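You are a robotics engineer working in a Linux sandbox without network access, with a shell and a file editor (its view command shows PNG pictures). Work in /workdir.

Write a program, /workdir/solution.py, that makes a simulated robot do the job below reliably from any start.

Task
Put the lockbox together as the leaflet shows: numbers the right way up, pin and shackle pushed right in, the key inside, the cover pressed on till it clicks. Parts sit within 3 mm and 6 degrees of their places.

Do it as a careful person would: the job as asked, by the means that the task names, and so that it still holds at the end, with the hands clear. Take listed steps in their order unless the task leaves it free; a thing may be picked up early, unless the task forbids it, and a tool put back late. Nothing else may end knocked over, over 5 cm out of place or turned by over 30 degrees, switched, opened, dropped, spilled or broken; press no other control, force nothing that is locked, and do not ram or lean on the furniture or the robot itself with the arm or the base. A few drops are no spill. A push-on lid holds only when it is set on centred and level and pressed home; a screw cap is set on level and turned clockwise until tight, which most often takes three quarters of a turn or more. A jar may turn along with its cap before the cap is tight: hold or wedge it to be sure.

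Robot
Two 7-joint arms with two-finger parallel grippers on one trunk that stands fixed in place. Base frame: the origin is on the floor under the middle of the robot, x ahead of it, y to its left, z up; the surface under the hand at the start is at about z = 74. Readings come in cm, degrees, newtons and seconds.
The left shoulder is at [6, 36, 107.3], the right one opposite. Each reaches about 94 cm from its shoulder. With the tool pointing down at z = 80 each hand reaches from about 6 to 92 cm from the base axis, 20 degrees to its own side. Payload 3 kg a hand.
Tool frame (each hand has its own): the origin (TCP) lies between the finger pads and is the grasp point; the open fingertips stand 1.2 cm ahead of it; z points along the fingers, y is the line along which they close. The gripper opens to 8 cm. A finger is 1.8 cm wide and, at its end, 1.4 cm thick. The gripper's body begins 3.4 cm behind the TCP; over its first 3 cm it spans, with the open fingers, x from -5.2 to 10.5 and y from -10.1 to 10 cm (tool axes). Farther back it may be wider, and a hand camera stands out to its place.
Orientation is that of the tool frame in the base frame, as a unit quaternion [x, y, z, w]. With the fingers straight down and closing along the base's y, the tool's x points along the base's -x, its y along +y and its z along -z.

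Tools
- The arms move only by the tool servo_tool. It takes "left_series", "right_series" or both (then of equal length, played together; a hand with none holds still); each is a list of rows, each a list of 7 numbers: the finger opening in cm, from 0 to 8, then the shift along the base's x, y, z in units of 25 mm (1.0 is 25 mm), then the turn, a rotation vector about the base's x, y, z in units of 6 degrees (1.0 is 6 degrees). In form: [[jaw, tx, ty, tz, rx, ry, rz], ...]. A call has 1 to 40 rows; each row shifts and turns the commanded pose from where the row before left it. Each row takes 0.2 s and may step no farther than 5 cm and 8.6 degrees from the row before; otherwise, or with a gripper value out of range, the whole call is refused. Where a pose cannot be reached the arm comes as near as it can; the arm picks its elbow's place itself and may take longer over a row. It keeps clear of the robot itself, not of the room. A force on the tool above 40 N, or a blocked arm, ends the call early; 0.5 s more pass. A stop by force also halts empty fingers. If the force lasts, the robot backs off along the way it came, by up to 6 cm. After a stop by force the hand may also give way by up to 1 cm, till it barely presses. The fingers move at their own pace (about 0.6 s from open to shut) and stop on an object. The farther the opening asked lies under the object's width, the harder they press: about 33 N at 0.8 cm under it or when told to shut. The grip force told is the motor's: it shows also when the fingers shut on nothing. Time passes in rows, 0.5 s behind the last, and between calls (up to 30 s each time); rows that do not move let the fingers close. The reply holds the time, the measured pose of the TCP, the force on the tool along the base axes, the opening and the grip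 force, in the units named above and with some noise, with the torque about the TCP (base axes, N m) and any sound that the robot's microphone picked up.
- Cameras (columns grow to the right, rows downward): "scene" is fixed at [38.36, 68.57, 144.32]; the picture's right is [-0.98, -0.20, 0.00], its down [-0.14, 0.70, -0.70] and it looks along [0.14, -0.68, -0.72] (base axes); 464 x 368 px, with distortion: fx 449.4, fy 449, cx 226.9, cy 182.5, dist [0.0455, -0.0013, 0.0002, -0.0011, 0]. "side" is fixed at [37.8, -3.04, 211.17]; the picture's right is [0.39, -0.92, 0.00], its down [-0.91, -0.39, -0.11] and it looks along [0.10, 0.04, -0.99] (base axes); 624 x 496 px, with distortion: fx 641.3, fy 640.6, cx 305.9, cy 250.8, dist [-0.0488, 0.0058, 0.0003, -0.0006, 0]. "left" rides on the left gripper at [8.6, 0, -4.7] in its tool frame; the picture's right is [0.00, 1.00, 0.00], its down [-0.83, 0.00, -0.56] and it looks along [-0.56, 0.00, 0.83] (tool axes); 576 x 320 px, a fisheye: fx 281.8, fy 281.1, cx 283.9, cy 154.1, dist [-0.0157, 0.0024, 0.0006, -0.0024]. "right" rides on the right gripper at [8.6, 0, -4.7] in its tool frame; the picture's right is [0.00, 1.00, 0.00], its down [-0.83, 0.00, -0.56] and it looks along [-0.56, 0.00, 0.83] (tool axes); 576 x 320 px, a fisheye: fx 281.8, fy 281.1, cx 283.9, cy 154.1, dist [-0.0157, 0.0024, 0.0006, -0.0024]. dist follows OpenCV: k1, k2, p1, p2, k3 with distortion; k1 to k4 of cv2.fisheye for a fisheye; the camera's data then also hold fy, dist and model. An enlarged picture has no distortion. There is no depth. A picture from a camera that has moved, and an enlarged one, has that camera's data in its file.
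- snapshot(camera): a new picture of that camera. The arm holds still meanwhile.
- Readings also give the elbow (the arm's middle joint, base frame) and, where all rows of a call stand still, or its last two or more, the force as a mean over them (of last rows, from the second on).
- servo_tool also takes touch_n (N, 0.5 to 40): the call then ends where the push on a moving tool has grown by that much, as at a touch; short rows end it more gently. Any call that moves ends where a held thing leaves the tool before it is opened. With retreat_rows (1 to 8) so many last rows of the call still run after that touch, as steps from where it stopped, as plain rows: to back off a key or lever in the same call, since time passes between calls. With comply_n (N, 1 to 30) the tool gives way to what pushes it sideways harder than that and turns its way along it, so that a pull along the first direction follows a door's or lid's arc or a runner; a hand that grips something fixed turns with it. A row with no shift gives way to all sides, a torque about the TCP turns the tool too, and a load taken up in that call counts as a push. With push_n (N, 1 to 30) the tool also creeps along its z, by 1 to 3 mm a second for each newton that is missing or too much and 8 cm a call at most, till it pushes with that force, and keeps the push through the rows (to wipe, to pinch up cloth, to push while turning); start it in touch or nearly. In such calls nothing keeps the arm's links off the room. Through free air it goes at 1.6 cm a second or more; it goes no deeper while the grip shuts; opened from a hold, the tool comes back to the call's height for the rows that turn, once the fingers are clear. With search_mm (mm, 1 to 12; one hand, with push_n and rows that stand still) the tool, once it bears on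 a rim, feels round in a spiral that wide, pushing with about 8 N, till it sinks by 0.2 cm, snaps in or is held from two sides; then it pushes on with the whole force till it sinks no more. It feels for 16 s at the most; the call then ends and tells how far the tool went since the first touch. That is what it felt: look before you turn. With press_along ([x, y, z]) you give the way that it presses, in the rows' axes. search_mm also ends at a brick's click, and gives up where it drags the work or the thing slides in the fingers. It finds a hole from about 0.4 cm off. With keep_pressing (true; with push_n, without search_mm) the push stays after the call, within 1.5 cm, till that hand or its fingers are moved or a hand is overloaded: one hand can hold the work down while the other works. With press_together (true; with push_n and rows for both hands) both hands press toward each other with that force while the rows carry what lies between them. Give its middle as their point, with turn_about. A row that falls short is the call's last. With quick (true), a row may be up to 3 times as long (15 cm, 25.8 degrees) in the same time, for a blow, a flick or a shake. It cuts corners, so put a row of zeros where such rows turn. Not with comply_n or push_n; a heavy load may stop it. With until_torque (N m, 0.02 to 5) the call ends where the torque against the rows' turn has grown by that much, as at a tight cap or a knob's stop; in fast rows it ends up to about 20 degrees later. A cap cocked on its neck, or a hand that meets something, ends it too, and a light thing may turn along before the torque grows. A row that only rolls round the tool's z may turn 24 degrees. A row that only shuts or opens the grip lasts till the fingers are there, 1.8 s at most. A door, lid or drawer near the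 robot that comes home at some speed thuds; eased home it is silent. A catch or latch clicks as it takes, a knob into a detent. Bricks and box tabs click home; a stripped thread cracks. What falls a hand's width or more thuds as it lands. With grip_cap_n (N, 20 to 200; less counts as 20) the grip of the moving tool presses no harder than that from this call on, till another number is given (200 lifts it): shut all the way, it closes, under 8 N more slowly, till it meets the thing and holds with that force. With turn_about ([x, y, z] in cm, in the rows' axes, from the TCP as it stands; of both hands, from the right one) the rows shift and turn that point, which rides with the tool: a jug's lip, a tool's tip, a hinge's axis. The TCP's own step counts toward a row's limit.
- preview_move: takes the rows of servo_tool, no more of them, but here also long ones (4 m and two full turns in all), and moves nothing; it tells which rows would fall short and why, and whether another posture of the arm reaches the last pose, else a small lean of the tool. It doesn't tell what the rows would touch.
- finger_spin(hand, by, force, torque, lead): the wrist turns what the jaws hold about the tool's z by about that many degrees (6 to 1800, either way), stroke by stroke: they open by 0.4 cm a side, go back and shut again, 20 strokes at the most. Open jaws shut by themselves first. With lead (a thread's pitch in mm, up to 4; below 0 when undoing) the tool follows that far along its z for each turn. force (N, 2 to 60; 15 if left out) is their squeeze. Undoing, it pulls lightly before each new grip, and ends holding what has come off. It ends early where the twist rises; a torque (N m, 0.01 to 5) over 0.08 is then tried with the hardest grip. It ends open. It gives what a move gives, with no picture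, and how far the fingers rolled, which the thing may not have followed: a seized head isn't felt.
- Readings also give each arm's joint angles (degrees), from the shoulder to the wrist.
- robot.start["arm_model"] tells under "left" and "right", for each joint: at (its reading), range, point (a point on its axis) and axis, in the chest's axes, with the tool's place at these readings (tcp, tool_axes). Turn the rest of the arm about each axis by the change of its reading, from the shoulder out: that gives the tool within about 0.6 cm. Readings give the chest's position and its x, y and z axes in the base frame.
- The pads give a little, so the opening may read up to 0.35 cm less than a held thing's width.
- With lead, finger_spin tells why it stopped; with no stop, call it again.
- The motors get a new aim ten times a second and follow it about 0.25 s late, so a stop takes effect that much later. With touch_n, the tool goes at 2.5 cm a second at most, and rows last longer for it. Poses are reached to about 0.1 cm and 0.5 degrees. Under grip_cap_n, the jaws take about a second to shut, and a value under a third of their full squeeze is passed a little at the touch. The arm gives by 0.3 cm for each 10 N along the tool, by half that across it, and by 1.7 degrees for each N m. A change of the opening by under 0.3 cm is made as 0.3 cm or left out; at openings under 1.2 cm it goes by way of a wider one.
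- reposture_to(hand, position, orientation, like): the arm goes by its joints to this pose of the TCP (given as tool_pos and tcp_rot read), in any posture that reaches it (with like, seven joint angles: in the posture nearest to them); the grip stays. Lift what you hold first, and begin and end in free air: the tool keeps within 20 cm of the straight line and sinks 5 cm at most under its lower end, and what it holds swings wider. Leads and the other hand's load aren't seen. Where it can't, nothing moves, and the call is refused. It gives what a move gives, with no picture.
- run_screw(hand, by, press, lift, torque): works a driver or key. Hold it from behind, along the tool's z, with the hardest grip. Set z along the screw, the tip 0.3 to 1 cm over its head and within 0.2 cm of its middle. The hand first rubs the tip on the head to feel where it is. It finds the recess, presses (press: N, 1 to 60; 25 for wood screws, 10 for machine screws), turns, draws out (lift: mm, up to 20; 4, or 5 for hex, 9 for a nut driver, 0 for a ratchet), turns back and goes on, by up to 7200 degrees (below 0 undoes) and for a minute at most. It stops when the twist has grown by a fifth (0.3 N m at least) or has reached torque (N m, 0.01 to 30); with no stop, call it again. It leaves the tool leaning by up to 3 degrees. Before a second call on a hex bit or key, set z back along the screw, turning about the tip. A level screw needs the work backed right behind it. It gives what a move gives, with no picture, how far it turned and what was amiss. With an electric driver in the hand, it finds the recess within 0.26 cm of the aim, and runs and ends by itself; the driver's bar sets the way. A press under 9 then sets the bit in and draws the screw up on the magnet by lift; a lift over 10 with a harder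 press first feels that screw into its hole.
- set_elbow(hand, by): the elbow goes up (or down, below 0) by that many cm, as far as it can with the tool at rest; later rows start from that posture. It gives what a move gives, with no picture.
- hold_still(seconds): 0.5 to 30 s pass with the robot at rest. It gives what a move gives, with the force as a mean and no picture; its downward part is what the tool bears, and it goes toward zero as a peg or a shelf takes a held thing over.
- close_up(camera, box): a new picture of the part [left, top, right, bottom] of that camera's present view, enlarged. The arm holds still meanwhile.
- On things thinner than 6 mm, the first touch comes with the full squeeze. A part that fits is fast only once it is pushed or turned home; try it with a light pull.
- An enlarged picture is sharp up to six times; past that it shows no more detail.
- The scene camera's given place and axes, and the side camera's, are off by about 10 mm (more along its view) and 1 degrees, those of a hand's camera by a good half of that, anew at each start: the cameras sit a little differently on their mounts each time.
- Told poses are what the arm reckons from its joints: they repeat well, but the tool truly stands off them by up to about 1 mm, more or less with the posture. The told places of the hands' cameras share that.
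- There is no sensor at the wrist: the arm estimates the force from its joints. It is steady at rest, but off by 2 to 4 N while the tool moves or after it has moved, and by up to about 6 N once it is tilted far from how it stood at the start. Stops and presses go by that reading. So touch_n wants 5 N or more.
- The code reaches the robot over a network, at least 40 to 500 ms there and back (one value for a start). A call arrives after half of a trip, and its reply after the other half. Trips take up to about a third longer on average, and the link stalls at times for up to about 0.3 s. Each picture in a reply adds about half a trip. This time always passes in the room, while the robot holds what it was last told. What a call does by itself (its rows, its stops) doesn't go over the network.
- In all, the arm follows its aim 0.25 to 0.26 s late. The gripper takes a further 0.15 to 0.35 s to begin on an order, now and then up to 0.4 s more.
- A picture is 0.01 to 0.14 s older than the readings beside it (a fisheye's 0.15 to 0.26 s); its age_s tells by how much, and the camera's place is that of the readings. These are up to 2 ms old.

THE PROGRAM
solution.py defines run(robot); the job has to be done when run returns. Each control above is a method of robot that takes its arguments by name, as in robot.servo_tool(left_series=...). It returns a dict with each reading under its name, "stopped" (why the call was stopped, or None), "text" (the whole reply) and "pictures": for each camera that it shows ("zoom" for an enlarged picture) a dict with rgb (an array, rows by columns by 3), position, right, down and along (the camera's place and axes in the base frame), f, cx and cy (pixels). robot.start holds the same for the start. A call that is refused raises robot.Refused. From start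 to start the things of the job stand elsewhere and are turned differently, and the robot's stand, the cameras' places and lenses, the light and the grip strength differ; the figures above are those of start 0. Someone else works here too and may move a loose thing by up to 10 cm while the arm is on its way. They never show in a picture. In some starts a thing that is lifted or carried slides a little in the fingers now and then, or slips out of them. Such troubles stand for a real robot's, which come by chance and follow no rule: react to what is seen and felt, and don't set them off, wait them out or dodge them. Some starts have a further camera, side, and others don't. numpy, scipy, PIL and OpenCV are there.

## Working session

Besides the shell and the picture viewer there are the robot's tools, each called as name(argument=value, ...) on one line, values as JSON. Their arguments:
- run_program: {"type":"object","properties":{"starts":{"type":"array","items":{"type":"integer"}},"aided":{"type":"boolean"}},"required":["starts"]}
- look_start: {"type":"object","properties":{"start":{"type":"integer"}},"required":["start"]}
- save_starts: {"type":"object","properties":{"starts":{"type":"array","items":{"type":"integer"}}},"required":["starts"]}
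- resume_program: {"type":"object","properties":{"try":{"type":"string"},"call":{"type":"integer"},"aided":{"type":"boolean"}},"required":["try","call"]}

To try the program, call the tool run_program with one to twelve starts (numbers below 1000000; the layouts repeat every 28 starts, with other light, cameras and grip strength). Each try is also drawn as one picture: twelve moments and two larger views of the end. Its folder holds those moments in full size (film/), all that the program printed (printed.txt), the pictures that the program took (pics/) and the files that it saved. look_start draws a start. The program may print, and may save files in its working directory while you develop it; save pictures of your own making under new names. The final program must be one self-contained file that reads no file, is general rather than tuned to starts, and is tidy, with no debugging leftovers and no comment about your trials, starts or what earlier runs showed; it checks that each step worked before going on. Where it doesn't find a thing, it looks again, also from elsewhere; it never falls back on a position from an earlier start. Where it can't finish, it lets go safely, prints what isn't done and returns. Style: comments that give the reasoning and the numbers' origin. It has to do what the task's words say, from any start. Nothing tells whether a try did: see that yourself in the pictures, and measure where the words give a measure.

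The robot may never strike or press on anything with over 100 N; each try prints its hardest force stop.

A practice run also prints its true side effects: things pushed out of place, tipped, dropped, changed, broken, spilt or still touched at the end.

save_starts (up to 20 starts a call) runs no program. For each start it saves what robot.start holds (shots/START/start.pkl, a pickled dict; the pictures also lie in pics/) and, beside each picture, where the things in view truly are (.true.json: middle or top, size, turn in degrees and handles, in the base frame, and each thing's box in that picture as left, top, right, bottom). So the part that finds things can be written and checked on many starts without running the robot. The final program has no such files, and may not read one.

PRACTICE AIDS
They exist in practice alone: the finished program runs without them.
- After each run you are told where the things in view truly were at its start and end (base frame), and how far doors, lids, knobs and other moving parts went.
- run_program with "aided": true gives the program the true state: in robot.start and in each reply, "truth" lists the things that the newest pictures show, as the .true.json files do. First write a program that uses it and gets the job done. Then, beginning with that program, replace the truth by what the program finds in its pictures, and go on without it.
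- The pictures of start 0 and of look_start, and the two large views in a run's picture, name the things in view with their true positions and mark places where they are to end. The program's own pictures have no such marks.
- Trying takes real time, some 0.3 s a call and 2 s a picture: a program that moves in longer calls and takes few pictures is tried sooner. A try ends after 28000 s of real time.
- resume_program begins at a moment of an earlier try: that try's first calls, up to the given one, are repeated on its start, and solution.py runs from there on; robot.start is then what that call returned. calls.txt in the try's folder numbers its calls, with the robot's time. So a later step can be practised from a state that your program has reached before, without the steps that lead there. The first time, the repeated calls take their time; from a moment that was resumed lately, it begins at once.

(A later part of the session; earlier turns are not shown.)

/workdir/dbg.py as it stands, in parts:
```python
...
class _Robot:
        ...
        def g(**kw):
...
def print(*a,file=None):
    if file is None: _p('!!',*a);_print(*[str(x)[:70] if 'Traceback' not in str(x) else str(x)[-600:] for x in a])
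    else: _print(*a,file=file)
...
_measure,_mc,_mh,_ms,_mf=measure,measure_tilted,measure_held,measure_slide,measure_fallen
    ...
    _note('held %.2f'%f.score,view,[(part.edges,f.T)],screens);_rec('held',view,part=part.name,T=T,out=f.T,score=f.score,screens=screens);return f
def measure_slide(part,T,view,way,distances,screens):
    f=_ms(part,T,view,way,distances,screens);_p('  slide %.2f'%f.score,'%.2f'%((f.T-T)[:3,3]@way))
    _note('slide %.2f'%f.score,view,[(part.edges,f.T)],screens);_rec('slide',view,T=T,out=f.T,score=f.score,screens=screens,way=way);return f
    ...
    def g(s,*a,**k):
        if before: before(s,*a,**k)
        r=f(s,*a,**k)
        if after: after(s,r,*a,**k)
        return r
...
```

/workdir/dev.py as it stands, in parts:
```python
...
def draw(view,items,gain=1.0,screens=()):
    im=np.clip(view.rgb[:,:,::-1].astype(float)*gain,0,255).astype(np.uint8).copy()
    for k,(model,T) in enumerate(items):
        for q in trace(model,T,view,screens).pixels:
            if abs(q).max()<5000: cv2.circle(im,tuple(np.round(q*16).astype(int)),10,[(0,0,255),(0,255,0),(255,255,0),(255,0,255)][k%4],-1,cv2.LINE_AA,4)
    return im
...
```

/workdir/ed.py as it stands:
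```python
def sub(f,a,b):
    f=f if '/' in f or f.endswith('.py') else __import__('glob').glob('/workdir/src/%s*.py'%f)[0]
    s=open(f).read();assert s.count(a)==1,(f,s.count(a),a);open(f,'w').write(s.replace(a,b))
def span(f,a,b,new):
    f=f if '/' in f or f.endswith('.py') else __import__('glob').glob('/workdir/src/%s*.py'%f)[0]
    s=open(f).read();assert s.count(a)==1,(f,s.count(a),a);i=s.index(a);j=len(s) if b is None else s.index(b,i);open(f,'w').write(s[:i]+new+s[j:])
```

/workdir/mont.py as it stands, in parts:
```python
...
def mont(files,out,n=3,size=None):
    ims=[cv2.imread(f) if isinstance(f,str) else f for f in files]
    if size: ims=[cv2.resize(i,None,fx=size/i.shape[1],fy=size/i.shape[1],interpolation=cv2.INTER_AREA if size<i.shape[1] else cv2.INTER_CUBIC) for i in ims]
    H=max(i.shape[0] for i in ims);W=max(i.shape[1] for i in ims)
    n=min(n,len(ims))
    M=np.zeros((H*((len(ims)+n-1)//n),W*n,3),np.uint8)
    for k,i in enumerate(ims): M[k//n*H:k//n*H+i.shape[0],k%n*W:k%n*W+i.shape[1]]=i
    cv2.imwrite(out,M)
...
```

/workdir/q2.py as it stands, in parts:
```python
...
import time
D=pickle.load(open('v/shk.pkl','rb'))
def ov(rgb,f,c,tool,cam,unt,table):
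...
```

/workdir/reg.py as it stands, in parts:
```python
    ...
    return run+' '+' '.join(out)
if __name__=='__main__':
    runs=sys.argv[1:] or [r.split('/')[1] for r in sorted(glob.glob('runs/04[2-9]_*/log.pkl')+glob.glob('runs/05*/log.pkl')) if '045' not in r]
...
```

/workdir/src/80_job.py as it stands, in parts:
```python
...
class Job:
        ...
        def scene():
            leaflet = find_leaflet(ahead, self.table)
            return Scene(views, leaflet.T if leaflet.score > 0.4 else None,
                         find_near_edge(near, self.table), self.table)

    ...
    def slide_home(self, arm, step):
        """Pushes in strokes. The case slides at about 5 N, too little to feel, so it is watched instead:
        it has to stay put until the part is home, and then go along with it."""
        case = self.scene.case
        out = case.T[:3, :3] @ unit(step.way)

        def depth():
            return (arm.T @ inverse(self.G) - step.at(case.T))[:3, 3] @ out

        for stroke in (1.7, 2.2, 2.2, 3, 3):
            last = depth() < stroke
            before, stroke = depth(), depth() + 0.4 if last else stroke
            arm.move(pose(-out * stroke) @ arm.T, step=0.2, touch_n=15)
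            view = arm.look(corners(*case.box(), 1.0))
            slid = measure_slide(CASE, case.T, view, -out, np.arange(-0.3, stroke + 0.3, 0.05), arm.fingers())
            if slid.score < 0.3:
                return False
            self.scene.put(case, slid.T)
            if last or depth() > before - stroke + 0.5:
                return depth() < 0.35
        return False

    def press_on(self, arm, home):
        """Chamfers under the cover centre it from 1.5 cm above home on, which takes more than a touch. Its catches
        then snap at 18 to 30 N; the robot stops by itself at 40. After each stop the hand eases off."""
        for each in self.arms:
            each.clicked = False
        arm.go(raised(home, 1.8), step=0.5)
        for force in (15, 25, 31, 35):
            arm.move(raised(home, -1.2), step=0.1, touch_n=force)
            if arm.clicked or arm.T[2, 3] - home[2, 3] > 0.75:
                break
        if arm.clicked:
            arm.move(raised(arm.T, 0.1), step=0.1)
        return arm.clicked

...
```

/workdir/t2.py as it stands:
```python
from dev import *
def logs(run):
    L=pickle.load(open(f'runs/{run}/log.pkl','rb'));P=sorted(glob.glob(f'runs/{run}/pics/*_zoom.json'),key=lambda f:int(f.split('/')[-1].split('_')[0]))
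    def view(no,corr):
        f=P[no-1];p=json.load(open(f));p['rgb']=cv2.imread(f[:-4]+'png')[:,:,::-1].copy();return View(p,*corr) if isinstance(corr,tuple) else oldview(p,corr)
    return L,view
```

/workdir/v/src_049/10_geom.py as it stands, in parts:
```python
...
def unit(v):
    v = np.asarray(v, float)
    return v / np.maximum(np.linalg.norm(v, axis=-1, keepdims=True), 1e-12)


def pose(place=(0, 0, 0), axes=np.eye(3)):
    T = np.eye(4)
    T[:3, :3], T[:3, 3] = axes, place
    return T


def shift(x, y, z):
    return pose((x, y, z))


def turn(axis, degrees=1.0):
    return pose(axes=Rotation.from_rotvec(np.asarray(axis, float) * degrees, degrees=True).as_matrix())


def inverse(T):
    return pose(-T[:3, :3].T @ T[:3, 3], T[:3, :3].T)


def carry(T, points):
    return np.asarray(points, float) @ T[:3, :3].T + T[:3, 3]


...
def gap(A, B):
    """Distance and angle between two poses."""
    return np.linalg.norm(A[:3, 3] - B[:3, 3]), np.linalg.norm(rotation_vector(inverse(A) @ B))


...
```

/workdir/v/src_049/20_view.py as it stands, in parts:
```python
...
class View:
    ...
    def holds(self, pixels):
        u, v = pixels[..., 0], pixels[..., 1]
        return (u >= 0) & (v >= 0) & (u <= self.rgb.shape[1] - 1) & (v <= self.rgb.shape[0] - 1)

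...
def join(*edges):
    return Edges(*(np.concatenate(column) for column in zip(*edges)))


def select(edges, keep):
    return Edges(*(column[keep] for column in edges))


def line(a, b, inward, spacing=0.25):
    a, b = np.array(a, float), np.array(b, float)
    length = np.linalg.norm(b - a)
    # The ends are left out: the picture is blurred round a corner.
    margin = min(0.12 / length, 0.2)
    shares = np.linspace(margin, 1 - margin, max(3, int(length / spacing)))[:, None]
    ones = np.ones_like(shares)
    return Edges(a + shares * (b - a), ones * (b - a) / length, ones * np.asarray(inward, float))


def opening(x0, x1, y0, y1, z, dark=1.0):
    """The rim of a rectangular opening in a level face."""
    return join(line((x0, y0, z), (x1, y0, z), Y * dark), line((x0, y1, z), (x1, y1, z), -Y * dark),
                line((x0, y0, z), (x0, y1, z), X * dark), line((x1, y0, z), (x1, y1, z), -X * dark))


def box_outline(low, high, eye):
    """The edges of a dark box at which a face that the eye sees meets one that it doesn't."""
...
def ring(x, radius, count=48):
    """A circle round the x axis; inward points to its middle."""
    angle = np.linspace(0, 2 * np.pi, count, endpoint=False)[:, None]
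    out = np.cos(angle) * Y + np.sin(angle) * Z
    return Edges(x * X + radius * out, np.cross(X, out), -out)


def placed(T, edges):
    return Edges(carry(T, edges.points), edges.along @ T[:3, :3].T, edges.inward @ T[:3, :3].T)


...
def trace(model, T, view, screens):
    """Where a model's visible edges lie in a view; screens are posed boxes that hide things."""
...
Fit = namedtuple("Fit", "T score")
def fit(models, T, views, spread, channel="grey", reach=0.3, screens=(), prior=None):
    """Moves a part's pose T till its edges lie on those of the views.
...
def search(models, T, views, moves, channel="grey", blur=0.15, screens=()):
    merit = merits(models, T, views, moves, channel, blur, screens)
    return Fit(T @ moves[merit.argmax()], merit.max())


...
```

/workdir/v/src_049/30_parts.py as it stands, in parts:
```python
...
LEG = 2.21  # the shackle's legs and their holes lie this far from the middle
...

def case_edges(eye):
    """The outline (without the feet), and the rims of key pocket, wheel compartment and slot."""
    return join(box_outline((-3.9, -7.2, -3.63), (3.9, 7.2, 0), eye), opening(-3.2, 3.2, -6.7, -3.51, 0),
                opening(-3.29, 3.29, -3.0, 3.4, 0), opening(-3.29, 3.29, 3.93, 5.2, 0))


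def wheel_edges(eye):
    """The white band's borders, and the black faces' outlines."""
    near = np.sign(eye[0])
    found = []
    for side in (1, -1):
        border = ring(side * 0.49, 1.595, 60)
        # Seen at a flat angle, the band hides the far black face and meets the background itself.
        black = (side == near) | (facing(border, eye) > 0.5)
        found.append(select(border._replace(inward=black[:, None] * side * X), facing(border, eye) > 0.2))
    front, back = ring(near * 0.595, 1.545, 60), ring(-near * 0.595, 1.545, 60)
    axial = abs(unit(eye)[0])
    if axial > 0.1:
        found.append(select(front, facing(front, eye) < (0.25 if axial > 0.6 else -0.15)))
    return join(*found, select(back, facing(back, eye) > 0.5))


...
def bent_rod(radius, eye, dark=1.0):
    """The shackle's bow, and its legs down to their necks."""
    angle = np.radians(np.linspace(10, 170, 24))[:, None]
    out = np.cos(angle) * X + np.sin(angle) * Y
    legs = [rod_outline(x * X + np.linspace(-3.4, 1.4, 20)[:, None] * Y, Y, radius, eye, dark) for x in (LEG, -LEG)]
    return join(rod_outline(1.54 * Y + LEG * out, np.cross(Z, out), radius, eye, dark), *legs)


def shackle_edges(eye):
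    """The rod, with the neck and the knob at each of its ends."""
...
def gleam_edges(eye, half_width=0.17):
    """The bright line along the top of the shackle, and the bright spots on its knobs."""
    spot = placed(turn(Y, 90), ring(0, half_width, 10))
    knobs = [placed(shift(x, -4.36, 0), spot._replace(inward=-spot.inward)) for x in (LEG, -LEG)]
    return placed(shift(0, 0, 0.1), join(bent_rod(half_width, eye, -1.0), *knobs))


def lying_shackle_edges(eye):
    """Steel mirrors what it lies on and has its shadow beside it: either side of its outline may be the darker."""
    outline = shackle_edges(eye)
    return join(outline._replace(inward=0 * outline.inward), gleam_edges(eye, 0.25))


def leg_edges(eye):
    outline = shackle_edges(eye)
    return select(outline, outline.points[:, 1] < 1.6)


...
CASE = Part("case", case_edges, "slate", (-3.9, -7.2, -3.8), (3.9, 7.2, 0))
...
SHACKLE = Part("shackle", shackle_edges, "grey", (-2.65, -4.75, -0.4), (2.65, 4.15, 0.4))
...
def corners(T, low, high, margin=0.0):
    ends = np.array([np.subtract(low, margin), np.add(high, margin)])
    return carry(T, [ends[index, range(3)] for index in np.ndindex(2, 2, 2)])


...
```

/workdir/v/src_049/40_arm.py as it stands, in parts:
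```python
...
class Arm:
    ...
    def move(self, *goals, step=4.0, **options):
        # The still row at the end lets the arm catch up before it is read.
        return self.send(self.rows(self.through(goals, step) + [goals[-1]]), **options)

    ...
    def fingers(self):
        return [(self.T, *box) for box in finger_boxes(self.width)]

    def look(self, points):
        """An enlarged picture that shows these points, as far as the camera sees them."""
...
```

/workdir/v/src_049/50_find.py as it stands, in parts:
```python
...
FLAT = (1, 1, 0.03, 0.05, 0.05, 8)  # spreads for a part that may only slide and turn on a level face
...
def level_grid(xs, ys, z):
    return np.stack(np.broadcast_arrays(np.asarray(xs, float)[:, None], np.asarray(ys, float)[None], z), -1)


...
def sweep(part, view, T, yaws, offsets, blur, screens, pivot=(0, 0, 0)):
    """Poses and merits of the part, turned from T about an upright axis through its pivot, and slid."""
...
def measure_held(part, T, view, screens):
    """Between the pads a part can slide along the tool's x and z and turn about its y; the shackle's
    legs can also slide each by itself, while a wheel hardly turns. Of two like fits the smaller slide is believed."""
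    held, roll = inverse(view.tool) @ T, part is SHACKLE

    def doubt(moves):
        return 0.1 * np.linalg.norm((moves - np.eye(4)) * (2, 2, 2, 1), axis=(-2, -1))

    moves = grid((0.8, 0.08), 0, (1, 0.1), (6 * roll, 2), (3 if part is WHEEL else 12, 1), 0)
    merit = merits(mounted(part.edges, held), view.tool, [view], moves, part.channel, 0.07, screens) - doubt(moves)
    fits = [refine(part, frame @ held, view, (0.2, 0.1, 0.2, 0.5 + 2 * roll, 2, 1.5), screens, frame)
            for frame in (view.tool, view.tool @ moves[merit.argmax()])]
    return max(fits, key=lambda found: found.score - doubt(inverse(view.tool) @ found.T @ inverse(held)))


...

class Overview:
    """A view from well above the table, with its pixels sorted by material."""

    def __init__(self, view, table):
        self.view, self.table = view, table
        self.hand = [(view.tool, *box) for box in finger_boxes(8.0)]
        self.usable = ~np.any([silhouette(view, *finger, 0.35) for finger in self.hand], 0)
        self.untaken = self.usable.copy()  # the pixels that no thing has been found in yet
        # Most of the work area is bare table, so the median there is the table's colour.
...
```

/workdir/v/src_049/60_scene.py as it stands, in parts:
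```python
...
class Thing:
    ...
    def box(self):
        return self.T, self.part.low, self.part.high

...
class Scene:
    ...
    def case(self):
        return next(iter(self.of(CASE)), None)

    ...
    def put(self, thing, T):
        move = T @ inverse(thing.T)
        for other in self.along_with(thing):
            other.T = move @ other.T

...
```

```bash
cd /workdir && python3 - <<'EOF'
from ed import *
sub('20','''def line(a, b, inward''','''def either_way(edges):
    return edges._replace(inward=0 * edges.inward)


def line(a, b, inward''')
span('30','def case_edges(eye):','def wheel_edges','''def case_edges(eye, against=lambda outline: outline):
    """The outline (without the feet), and the rims of key pocket, wheel compartment and slot."""
    return join(against(box_outline((-3.9, -7.2, -3.63), (3.9, 7.2, 0), eye)), opening(-3.2, 3.2, -6.7, -3.51, 0),
                opening(-3.29, 3.29, -3.0, 3.4, 0), opening(-3.29, 3.29, 3.93, 5.2, 0))


''')
span('30','def lying_shackle_edges(eye):','def leg_edges','''def shiny_edges(eye):
    """Steel mirrors what is round it, so either side of its outline may be the darker."""
    return either_way(shackle_edges(eye))


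def lying_shackle_edges(eye):
    return join(shiny_edges(eye), gleam_edges(eye, 0.25))


''')
span('50','def measure_slide(','class Overview','''def measure_slide(T, view, way, distances, screens):
    """The case when it has gone one of these distances along a way, scored by the strength of its edges in view.
    That may be only the top of one wall, and in sunlight this is brighter than the shade beside it."""
    edges = functools.partial(case_edges, against=either_way)
    moves = np.array([pose(distance * way @ T[:3, :3]) for distance in distances])
    T, merit = search(edges, T, [view], moves, CASE.channel, 0.08, screens)
    return Fit(T, merit / max(view.holds(trace(edges, T, view, screens).pixels).mean(), 0.03))


''')
sub('50','''    held, roll = inverse(view.tool) @ T, part is SHACKLE
''','''    held, roll = inverse(view.tool) @ T, part is SHACKLE
    part = replace(part, edges=shiny_edges) if part is SHACKLE else part
''')
sub('dbg.py','''def measure_slide(part,T,view,way,distances,screens):
    f=_ms(part,T,view,way,distances,screens)''','''def measure_slide(T,view,way,distances,screens):
    part=CASE;f=_ms(T,view,way,distances,screens)''')
EOF
cat > t74.py <<'EOF'
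from t2 import *
S=[]
for f in sorted(glob.glob('runs/04[0-9]_*/log.pkl')+glob.glob('runs/05[0-9]_*/log.pkl')):
    run=f.split('/')[1];L,view=logs(run);a=[]
    for e in L:
        if e['kind']=='slide' and isinstance(e['corr'],tuple):
            v=view(e['no'],e['corr']);g=measure_slide(e['T'],v,e['way'],np.arange(-.3,2.0,.05),e['screens']);S.append(g.score)
            d0,d1=[(T-e['T'])[:3,3]@e['way'] for T in (e['out'],g.T)]
            if abs(d0-d1)>.12 or g.score<.35: a.append('%d: %.2f(%.2f)->%.2f(%.2f)'%(e['call'],d0,e['score'],d1,g.score))
    if a: print(run,*a,sep=' | ')
print(np.percentile(S,[2,5,10,25,50,90]),len(S))
EOF
OMP_NUM_THREADS=1 python3 t74.py
```

```text
041_start1 | 732: 0.10(0.96)->-0.15(0.67)
041_start6 | 783: -0.30(0.74)->-0.30(0.34) | 803: -0.20(0.40)->-0.20(0.15)
042_start21 | 228: 0.20(0.57)->0.70(0.36)
046_start53 | 239: 0.20(1.00)->-0.00(0.50)
049_start62 | 248: 0.60(0.96)->-0.00(0.83) | 265: 0.55(0.91)->-0.05(0.83) | 283: 0.60(0.07)->0.05(0.93) | 300: 0.60(0.93)->-0.05(0.82) | 315: 0.70(0.96)->0.15(0.85) | 332: 0.60(0.96)->-0.00(0.83) | 348: -0.30(0.06)->-0.30(0.15) | 454: 0.50(0.91)->-0.05(0.77) | 456: -0.30(0.45)->0.00(0.52) | 460: 0.20(0.89)->-0.30(0.55)
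049_start64 | 266: -0.30(0.29)->-0.05(0.43) | 284: 0.25(0.00)->0.25(0.17) | 300: 0.15(0.00)->-0.00(0.50) | 318: -0.30(0.47)->-0.30(0.24) | 320: 1.65(0.17)->1.65(0.19) | 433: 0.20(1.00)->0.00(0.57)
[0.338 0.53  0.673 0.823 0.891 0.946] 249
```

```bash
cd /workdir && python3 - <<'EOF'
from ed import *
span('80','        for stroke in (1.7, 2.2, 2.2, 3, 3):','    def press_on(','''        # The camera sees nothing ahead of itself, so the first stroke takes it at least 1.2 cm over the wall.
        before_wall = (carry(inverse(case.T) @ arm.T, arm.mount[:3, 3]) - CASE.high) @ unit(step.way)
        for stroke in (max(1.7, before_wall + 1.2), 2.2, 2.2, 3, 3):
            last = depth() < stroke
            before, stroke = depth(), depth() + 0.4 if last else stroke
            arm.move(pose(-out * stroke) @ arm.T, step=0.2, touch_n=15)
            view = arm.look(corners(*case.box(), 1.0))
            slid = measure_slide(case.T, view, -out, np.arange(-0.3, stroke + 0.3, 0.05), arm.fingers())
            if slid.score < 0.28:  # bare table gives up to 0.24: the tip has met the wall and pushed it out of sight
                self.scene.put(case, pose(out * (depth() - before + 0.5)) @ case.T)
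                return False
            self.scene.put(case, slid.T)
            if last or depth() > before - stroke + 0.5:
                return depth() < 0.35
        return False

''')
EOF
cat > t75.py <<'EOF'
from t2 import *
D=[]
for f in sorted(glob.glob('runs/04[0-9]_*/log.pkl')+glob.glob('runs/05[0-9]_*/log.pkl')):
    run=f.split('/')[1];L,view=logs(run)
    for e in L:
        if e['kind']=='measure' and e['part']=='shackle' and isinstance(e['corr'],tuple): D.append((run,e))
print(len(D));ims=[]
for run,e in D:
    if e['score']<.43:
        im=cv2.resize(cv2.imread('runs/%s/n%03d_shackle.jpg'%(run,e['call'])),(270,270),interpolation=cv2.INTER_AREA);cv2.putText(im,'%s %d %.2f'%(run.replace('start',''),e['call'],e['score']),(4,262),0,.55,(255,0,0),2);ims.append(im)
print(len(ims));mont(ims[:42],'v/a.png',7)
EOF
python3 t75.py
```

```text
163
33
```

View /workdir/v/a.png

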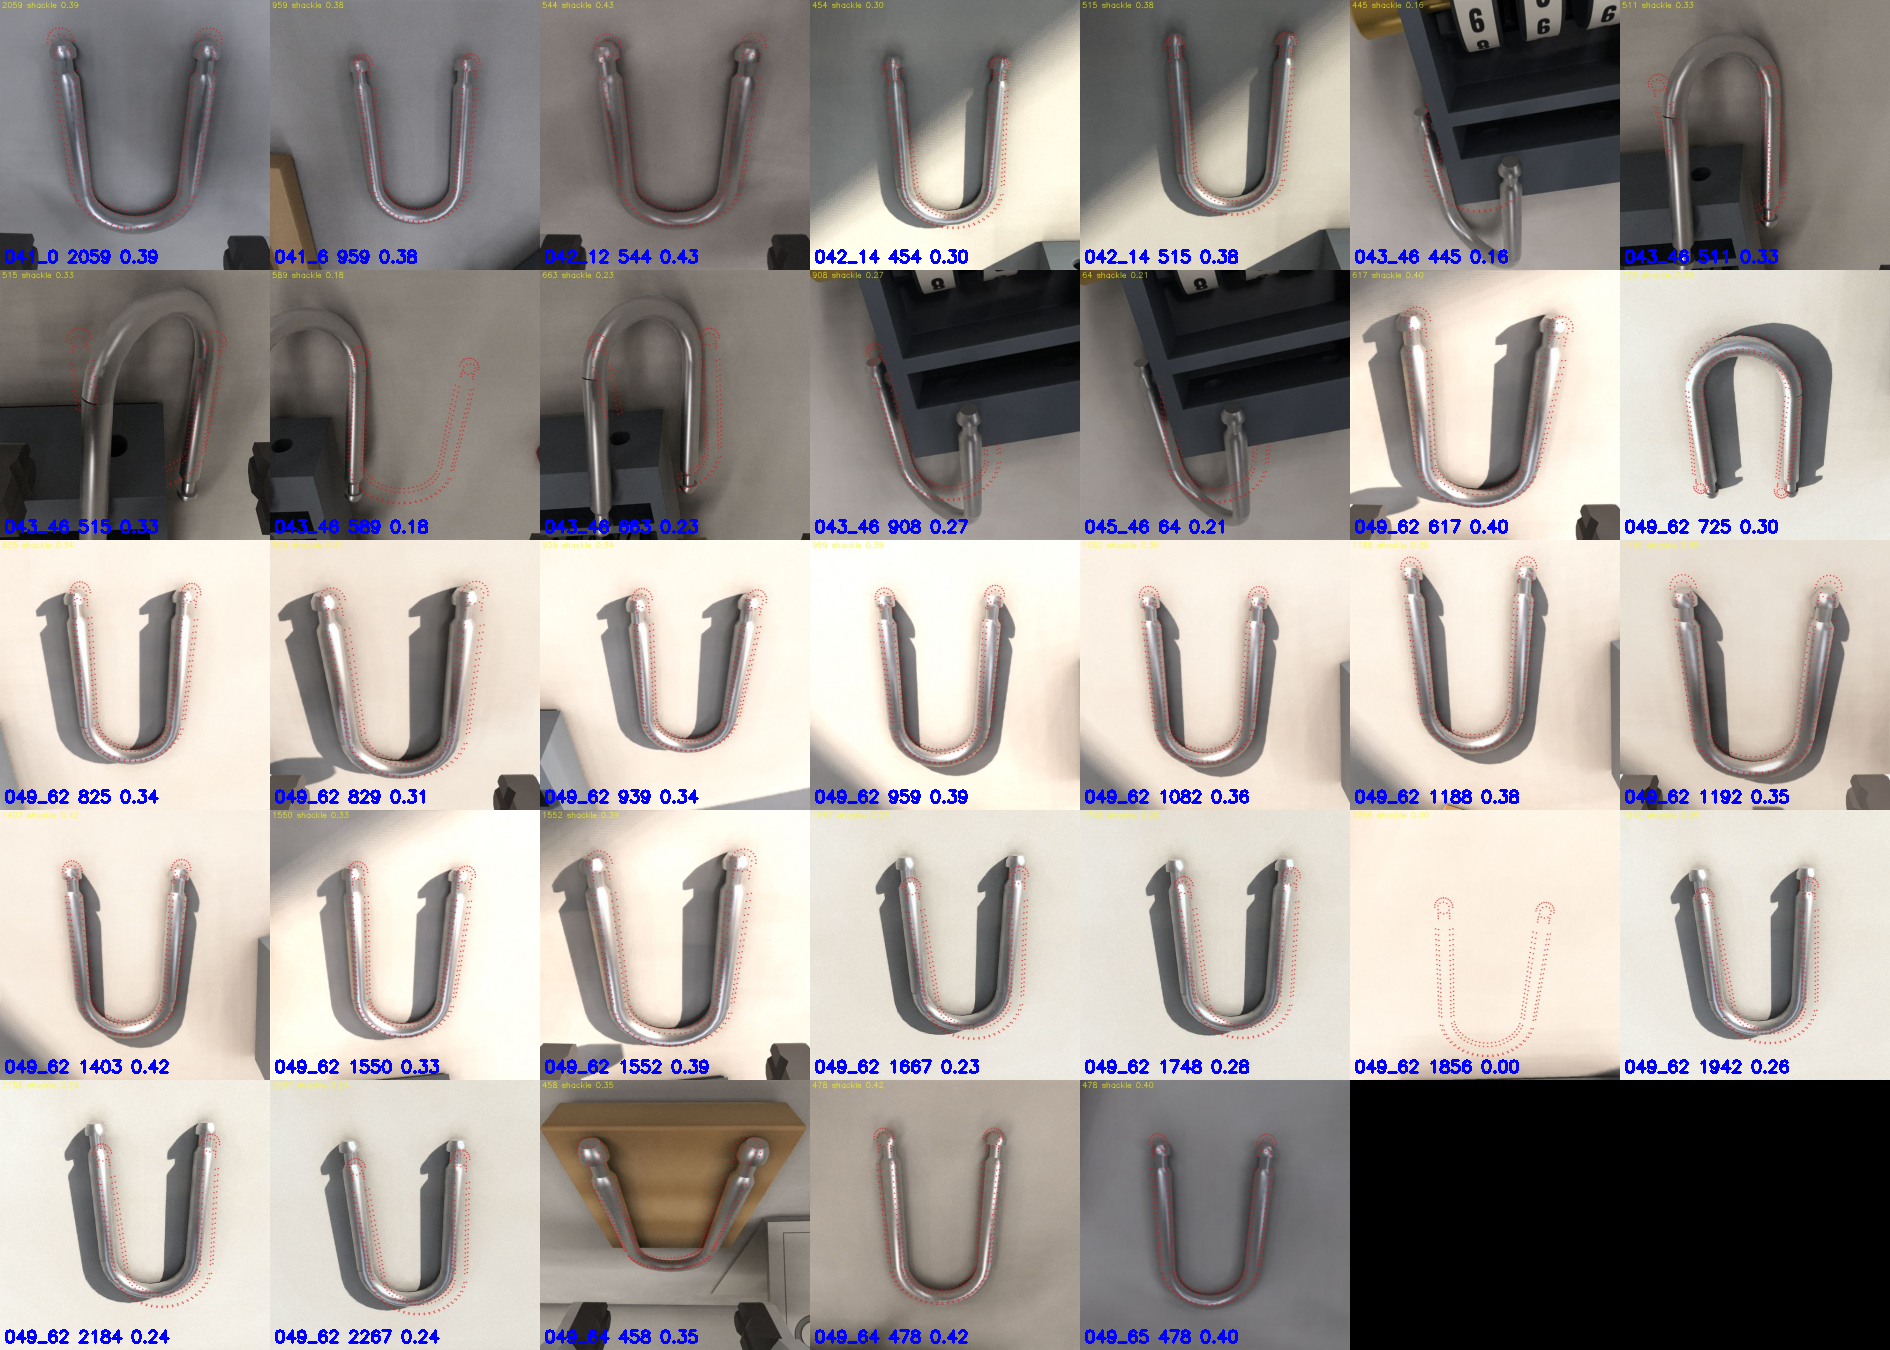

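```bash
cd /workdir && cat > t76.py <<'EOF'
from t2 import *
import multiprocessing as mp
D=[]
for f in sorted(glob.glob('runs/04[0-9]_*/log.pkl')+glob.glob('runs/05[0-9]_*/log.pkl')):
    run=f.split('/')[1];L,view=logs(run)
    for e in L:
        if e['kind']=='measure' and e['part']=='shackle' and isinstance(e['corr'],tuple): D.append((run,e))
def knobs(r): 
    s=placed(turn(Y,90),ring(0,r,10));return [placed(shift(x,-4.36,0),s) for x in(LEG,-LEG)]
def inner(eye,r): return either_way(join(bent_rod(r,eye),*knobs(r)))
def ends(eye):
    o=shiny_edges(eye);return select(o,o.points[:,1]<-3.5)
M={'A':shiny_edges,'B':lambda eye:join(shiny_edges(eye),inner(eye,.2)),'C':lambda eye:join(shiny_edges(eye),ends(eye),ends(eye),inner(eye,.2))}
def meas(edges,T,view,radius,angle,screens,blur):
    part=replace(SHACKLE,edges=edges)
    steps=np.arange(-radius,radius+.01,.1);ys=np.linspace(-angle,angle,2*math.ceil(angle/2)+1)
    poses,merit=sweep(part,view,T,ys,level_grid(steps,steps,0.).reshape(-1,3),blur,screens);T=poses[merit.argmax()]
    f=fit(shiny_edges,T,[view],FLAT,'grey',.08,screens)
    return f.T,f.score,merit.max()
V=[(k,b) for k in M for b in (.04,.08)]
def one(i):
    run,e=D[i];L,view=logs(run);v=view(e['no'],e['corr'])
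    return [meas(M[k],e['T']@shift(.03,-.04,0)@turn(Z,.7),v,1.05,7,e['screens'],b) for k,b in V]
if __name__=='__main__':
    with mp.Pool(2) as p: R=p.map(one,range(len(D)))
    pickle.dump((V,R),open('v/shk.pkl','wb'))
    good=[i for i,(r,e) in enumerate(D) if e['score']>=.48];sun=[i for i,(r,e) in enumerate(D) if r in('049_start62','042_start14') and .1<e['score']<.48]
    bad=[i for i,(r,e) in enumerate(D) if r[-2:]=='46' and e['score']<.4]
    for j,v in enumerate(V):
        d=np.array([gap(R[i][j][0],D[i][1]['out'])[0] for i in good])
        print(v,'good d',np.percentile(d,[50,90,97,100]),'score',*[np.percentile([R[i][j][1] for i in S],[0,10,50,100]).round(2) for S in(good,sun,bad)],'merit',*[np.percentile([R[i][j][2] for i in S],[0,50,100]).round(2) for S in(good,sun,bad)])
EOF
time OMP_NUM_THREADS=1 python3 t76.py
```

```text
('A', 0.04) good d [0.026 0.319 0.541 1.012] score [0.4  0.56 0.85 1.  ] [0.54 0.65 0.81 0.93] [0.23 0.27 0.39 0.43] merit [0.33 0.47 0.58] [0.4  0.51 0.59] [0.22 0.38 0.43]
('A', 0.08) good d [0.056 0.318 0.562 1.475] score [0.35 0.49 0.69 1.  ] [0.33 0.36 0.48 0.92] [0.23 0.28 0.34 0.44] merit [0.43 0.58 0.7 ] [0.51 0.63 0.68] [0.28 0.45 0.52]
('B', 0.04) good d [0.012 0.287 0.415 0.591] score [0.37 0.49 0.9  1.  ] [0.35 0.41 0.53 0.86] [0.26 0.29 0.33 0.44] merit [0.33 0.42 0.49] [0.4  0.45 0.51] [0.22 0.33 0.42]
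('B', 0.08) good d [0.013 0.175 0.368 1.454] score [0.37 0.53 0.91 1.  ] [0.32 0.35 0.47 0.57] [0.26 0.29 0.33 0.46] merit [0.41 0.55 0.6 ] [0.5  0.58 0.67] [0.28 0.4  0.5 ]
('C', 0.04) good d [0.023 0.284 0.548 0.778] score [0.37 0.49 0.86 1.  ] [0.33 0.36 0.47 0.93] [0.23 0.28 0.36 0.49] merit [0.31 0.42 0.48] [0.38 0.44 0.55] [0.23 0.31 0.39]
('C', 0.08) good d [0.026 0.176 0.494 1.475] score [0.37 0.5  0.82 1.  ] [0.31 0.36 0.43 0.57] [0.23 0.26 0.34 0.44] merit [0.42 0.55 0.61] [0.49 0.59 0.7 ] [0.29 0.39 0.5 ]
real	0m22.567s
user	0m42.158s
sys	0m0.607s
```

```bash
cd /workdir && cat > t77.py <<'EOF'
from t76 import *
def meas2(T,view,radius,angle,screens):
    steps=np.arange(-radius,radius+.01,.1);ys=np.linspace(-angle,angle,2*math.ceil(angle/2)+1);out=[]
    for edges,blur in((shiny_edges,.04),(lying_shackle_edges,.12)):
        poses,merit=sweep(replace(SHACKLE,edges=edges),view,T,ys,level_grid(steps,steps,0.).reshape(-1,3),blur,screens)
        for _ in range(3):
            S=poses[merit.argmax()];f=fit(shiny_edges,S,[view],FLAT,'grey',.1,screens);out.append(f)
            merit[np.linalg.norm(poses[:,:3,3]-S[:3,3],axis=1)<.17]=-1
    return out
def one2(i):
    run,e=D[i];L,view=logs(run);v=view(e['no'],e['corr'])
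    return meas2(e['T']@shift(.03,-.04,0)@turn(Z,.7),v,1.05,7,e['screens'])
if __name__=='__main__':
    with mp.Pool(2) as p: R=p.map(one2,range(len(D)))
    good=[i for i,(r,e) in enumerate(D) if e['score']>=.48];sun=[i for i,(r,e) in enumerate(D) if r in('049_start62','042_start14') and .1<e['score']<.48]
    bad=[i for i,(r,e) in enumerate(D) if r[-2:]=='46' and e['score']<.4];rest=[i for i in range(len(D)) if i not in good+sun+bad]
    for ks in([0],[3],[0,3],[0,1,2],[0,1,3,4],range(6)):
        B=[max((r[k] for k in ks),key=lambda f:f.score) for r in R]
        print(list(ks),'d',np.percentile([gap(B[i].T,D[i][1]['out'])[0] for i in good],[50,90,97,100]),*[np.percentile([B[i].score for i in S],[0,10,50,100]).round(2) for S in(good,sun,rest,bad)])
    ims=[]
    for i in sorted(good+sun+rest,key=lambda i:B[i].score)[1:13]:
        run,e=D[i];L,view=logs(run);im=cv2.resize(draw(view(e['no'],e['corr']),[(shackle_edges,B[i].T)]),(450,450),interpolation=cv2.INTER_AREA);cv2.putText(im,'%s %d %.2f'%(run.replace('start',''),e['call'],B[i].score),(4,440),0,.6,(255,0,0),2);ims.append(im)
    mont(ims,'v/a.png',4)
EOF
time OMP_NUM_THREADS=1 python3 t77.py
```

```text
[0] d [0.026 0.32  0.535 1.012] [0.42 0.56 0.86 1.  ] [0.63 0.79 0.82 0.93] [0.   0.49 0.63 0.88] [0.2  0.27 0.4  0.45]
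[3] d [0.01  0.072 0.13  0.443] [0.45 0.65 0.92 1.  ] [0.2  0.3  0.45 0.61] [0.   0.48 0.64 0.88] [0.22 0.23 0.33 0.39]
[0, 3] d [0.01  0.097 0.16  0.206] [0.45 0.69 0.92 1.  ] [0.63 0.79 0.82 0.93] [0.   0.56 0.69 0.88] [0.22 0.28 0.4  0.45]
[0, 1, 2] d [0.014 0.205 0.486 0.812] [0.42 0.59 0.91 1.  ] [0.63 0.79 0.82 0.93] [0.   0.52 0.63 0.88] [0.25 0.31 0.4  0.45]
[0, 1, 3, 4] d [0.01  0.109 0.165 0.36 ] [0.51 0.71 0.92 1.  ] [0.63 0.79 0.82 0.93] [0.   0.57 0.76 0.88] [0.22 0.3  0.4  0.45]
[0, 1, 2, 3, 4, 5] d [0.01  0.109 0.165 0.36 ] [0.51 0.71 0.92 1.  ] [0.63 0.79 0.82 0.93] [0.   0.57 0.76 0.88] [0.25 0.31 0.4  0.45]
real	0m13.880s
user	0m25.613s
sys	0m0.550s
```

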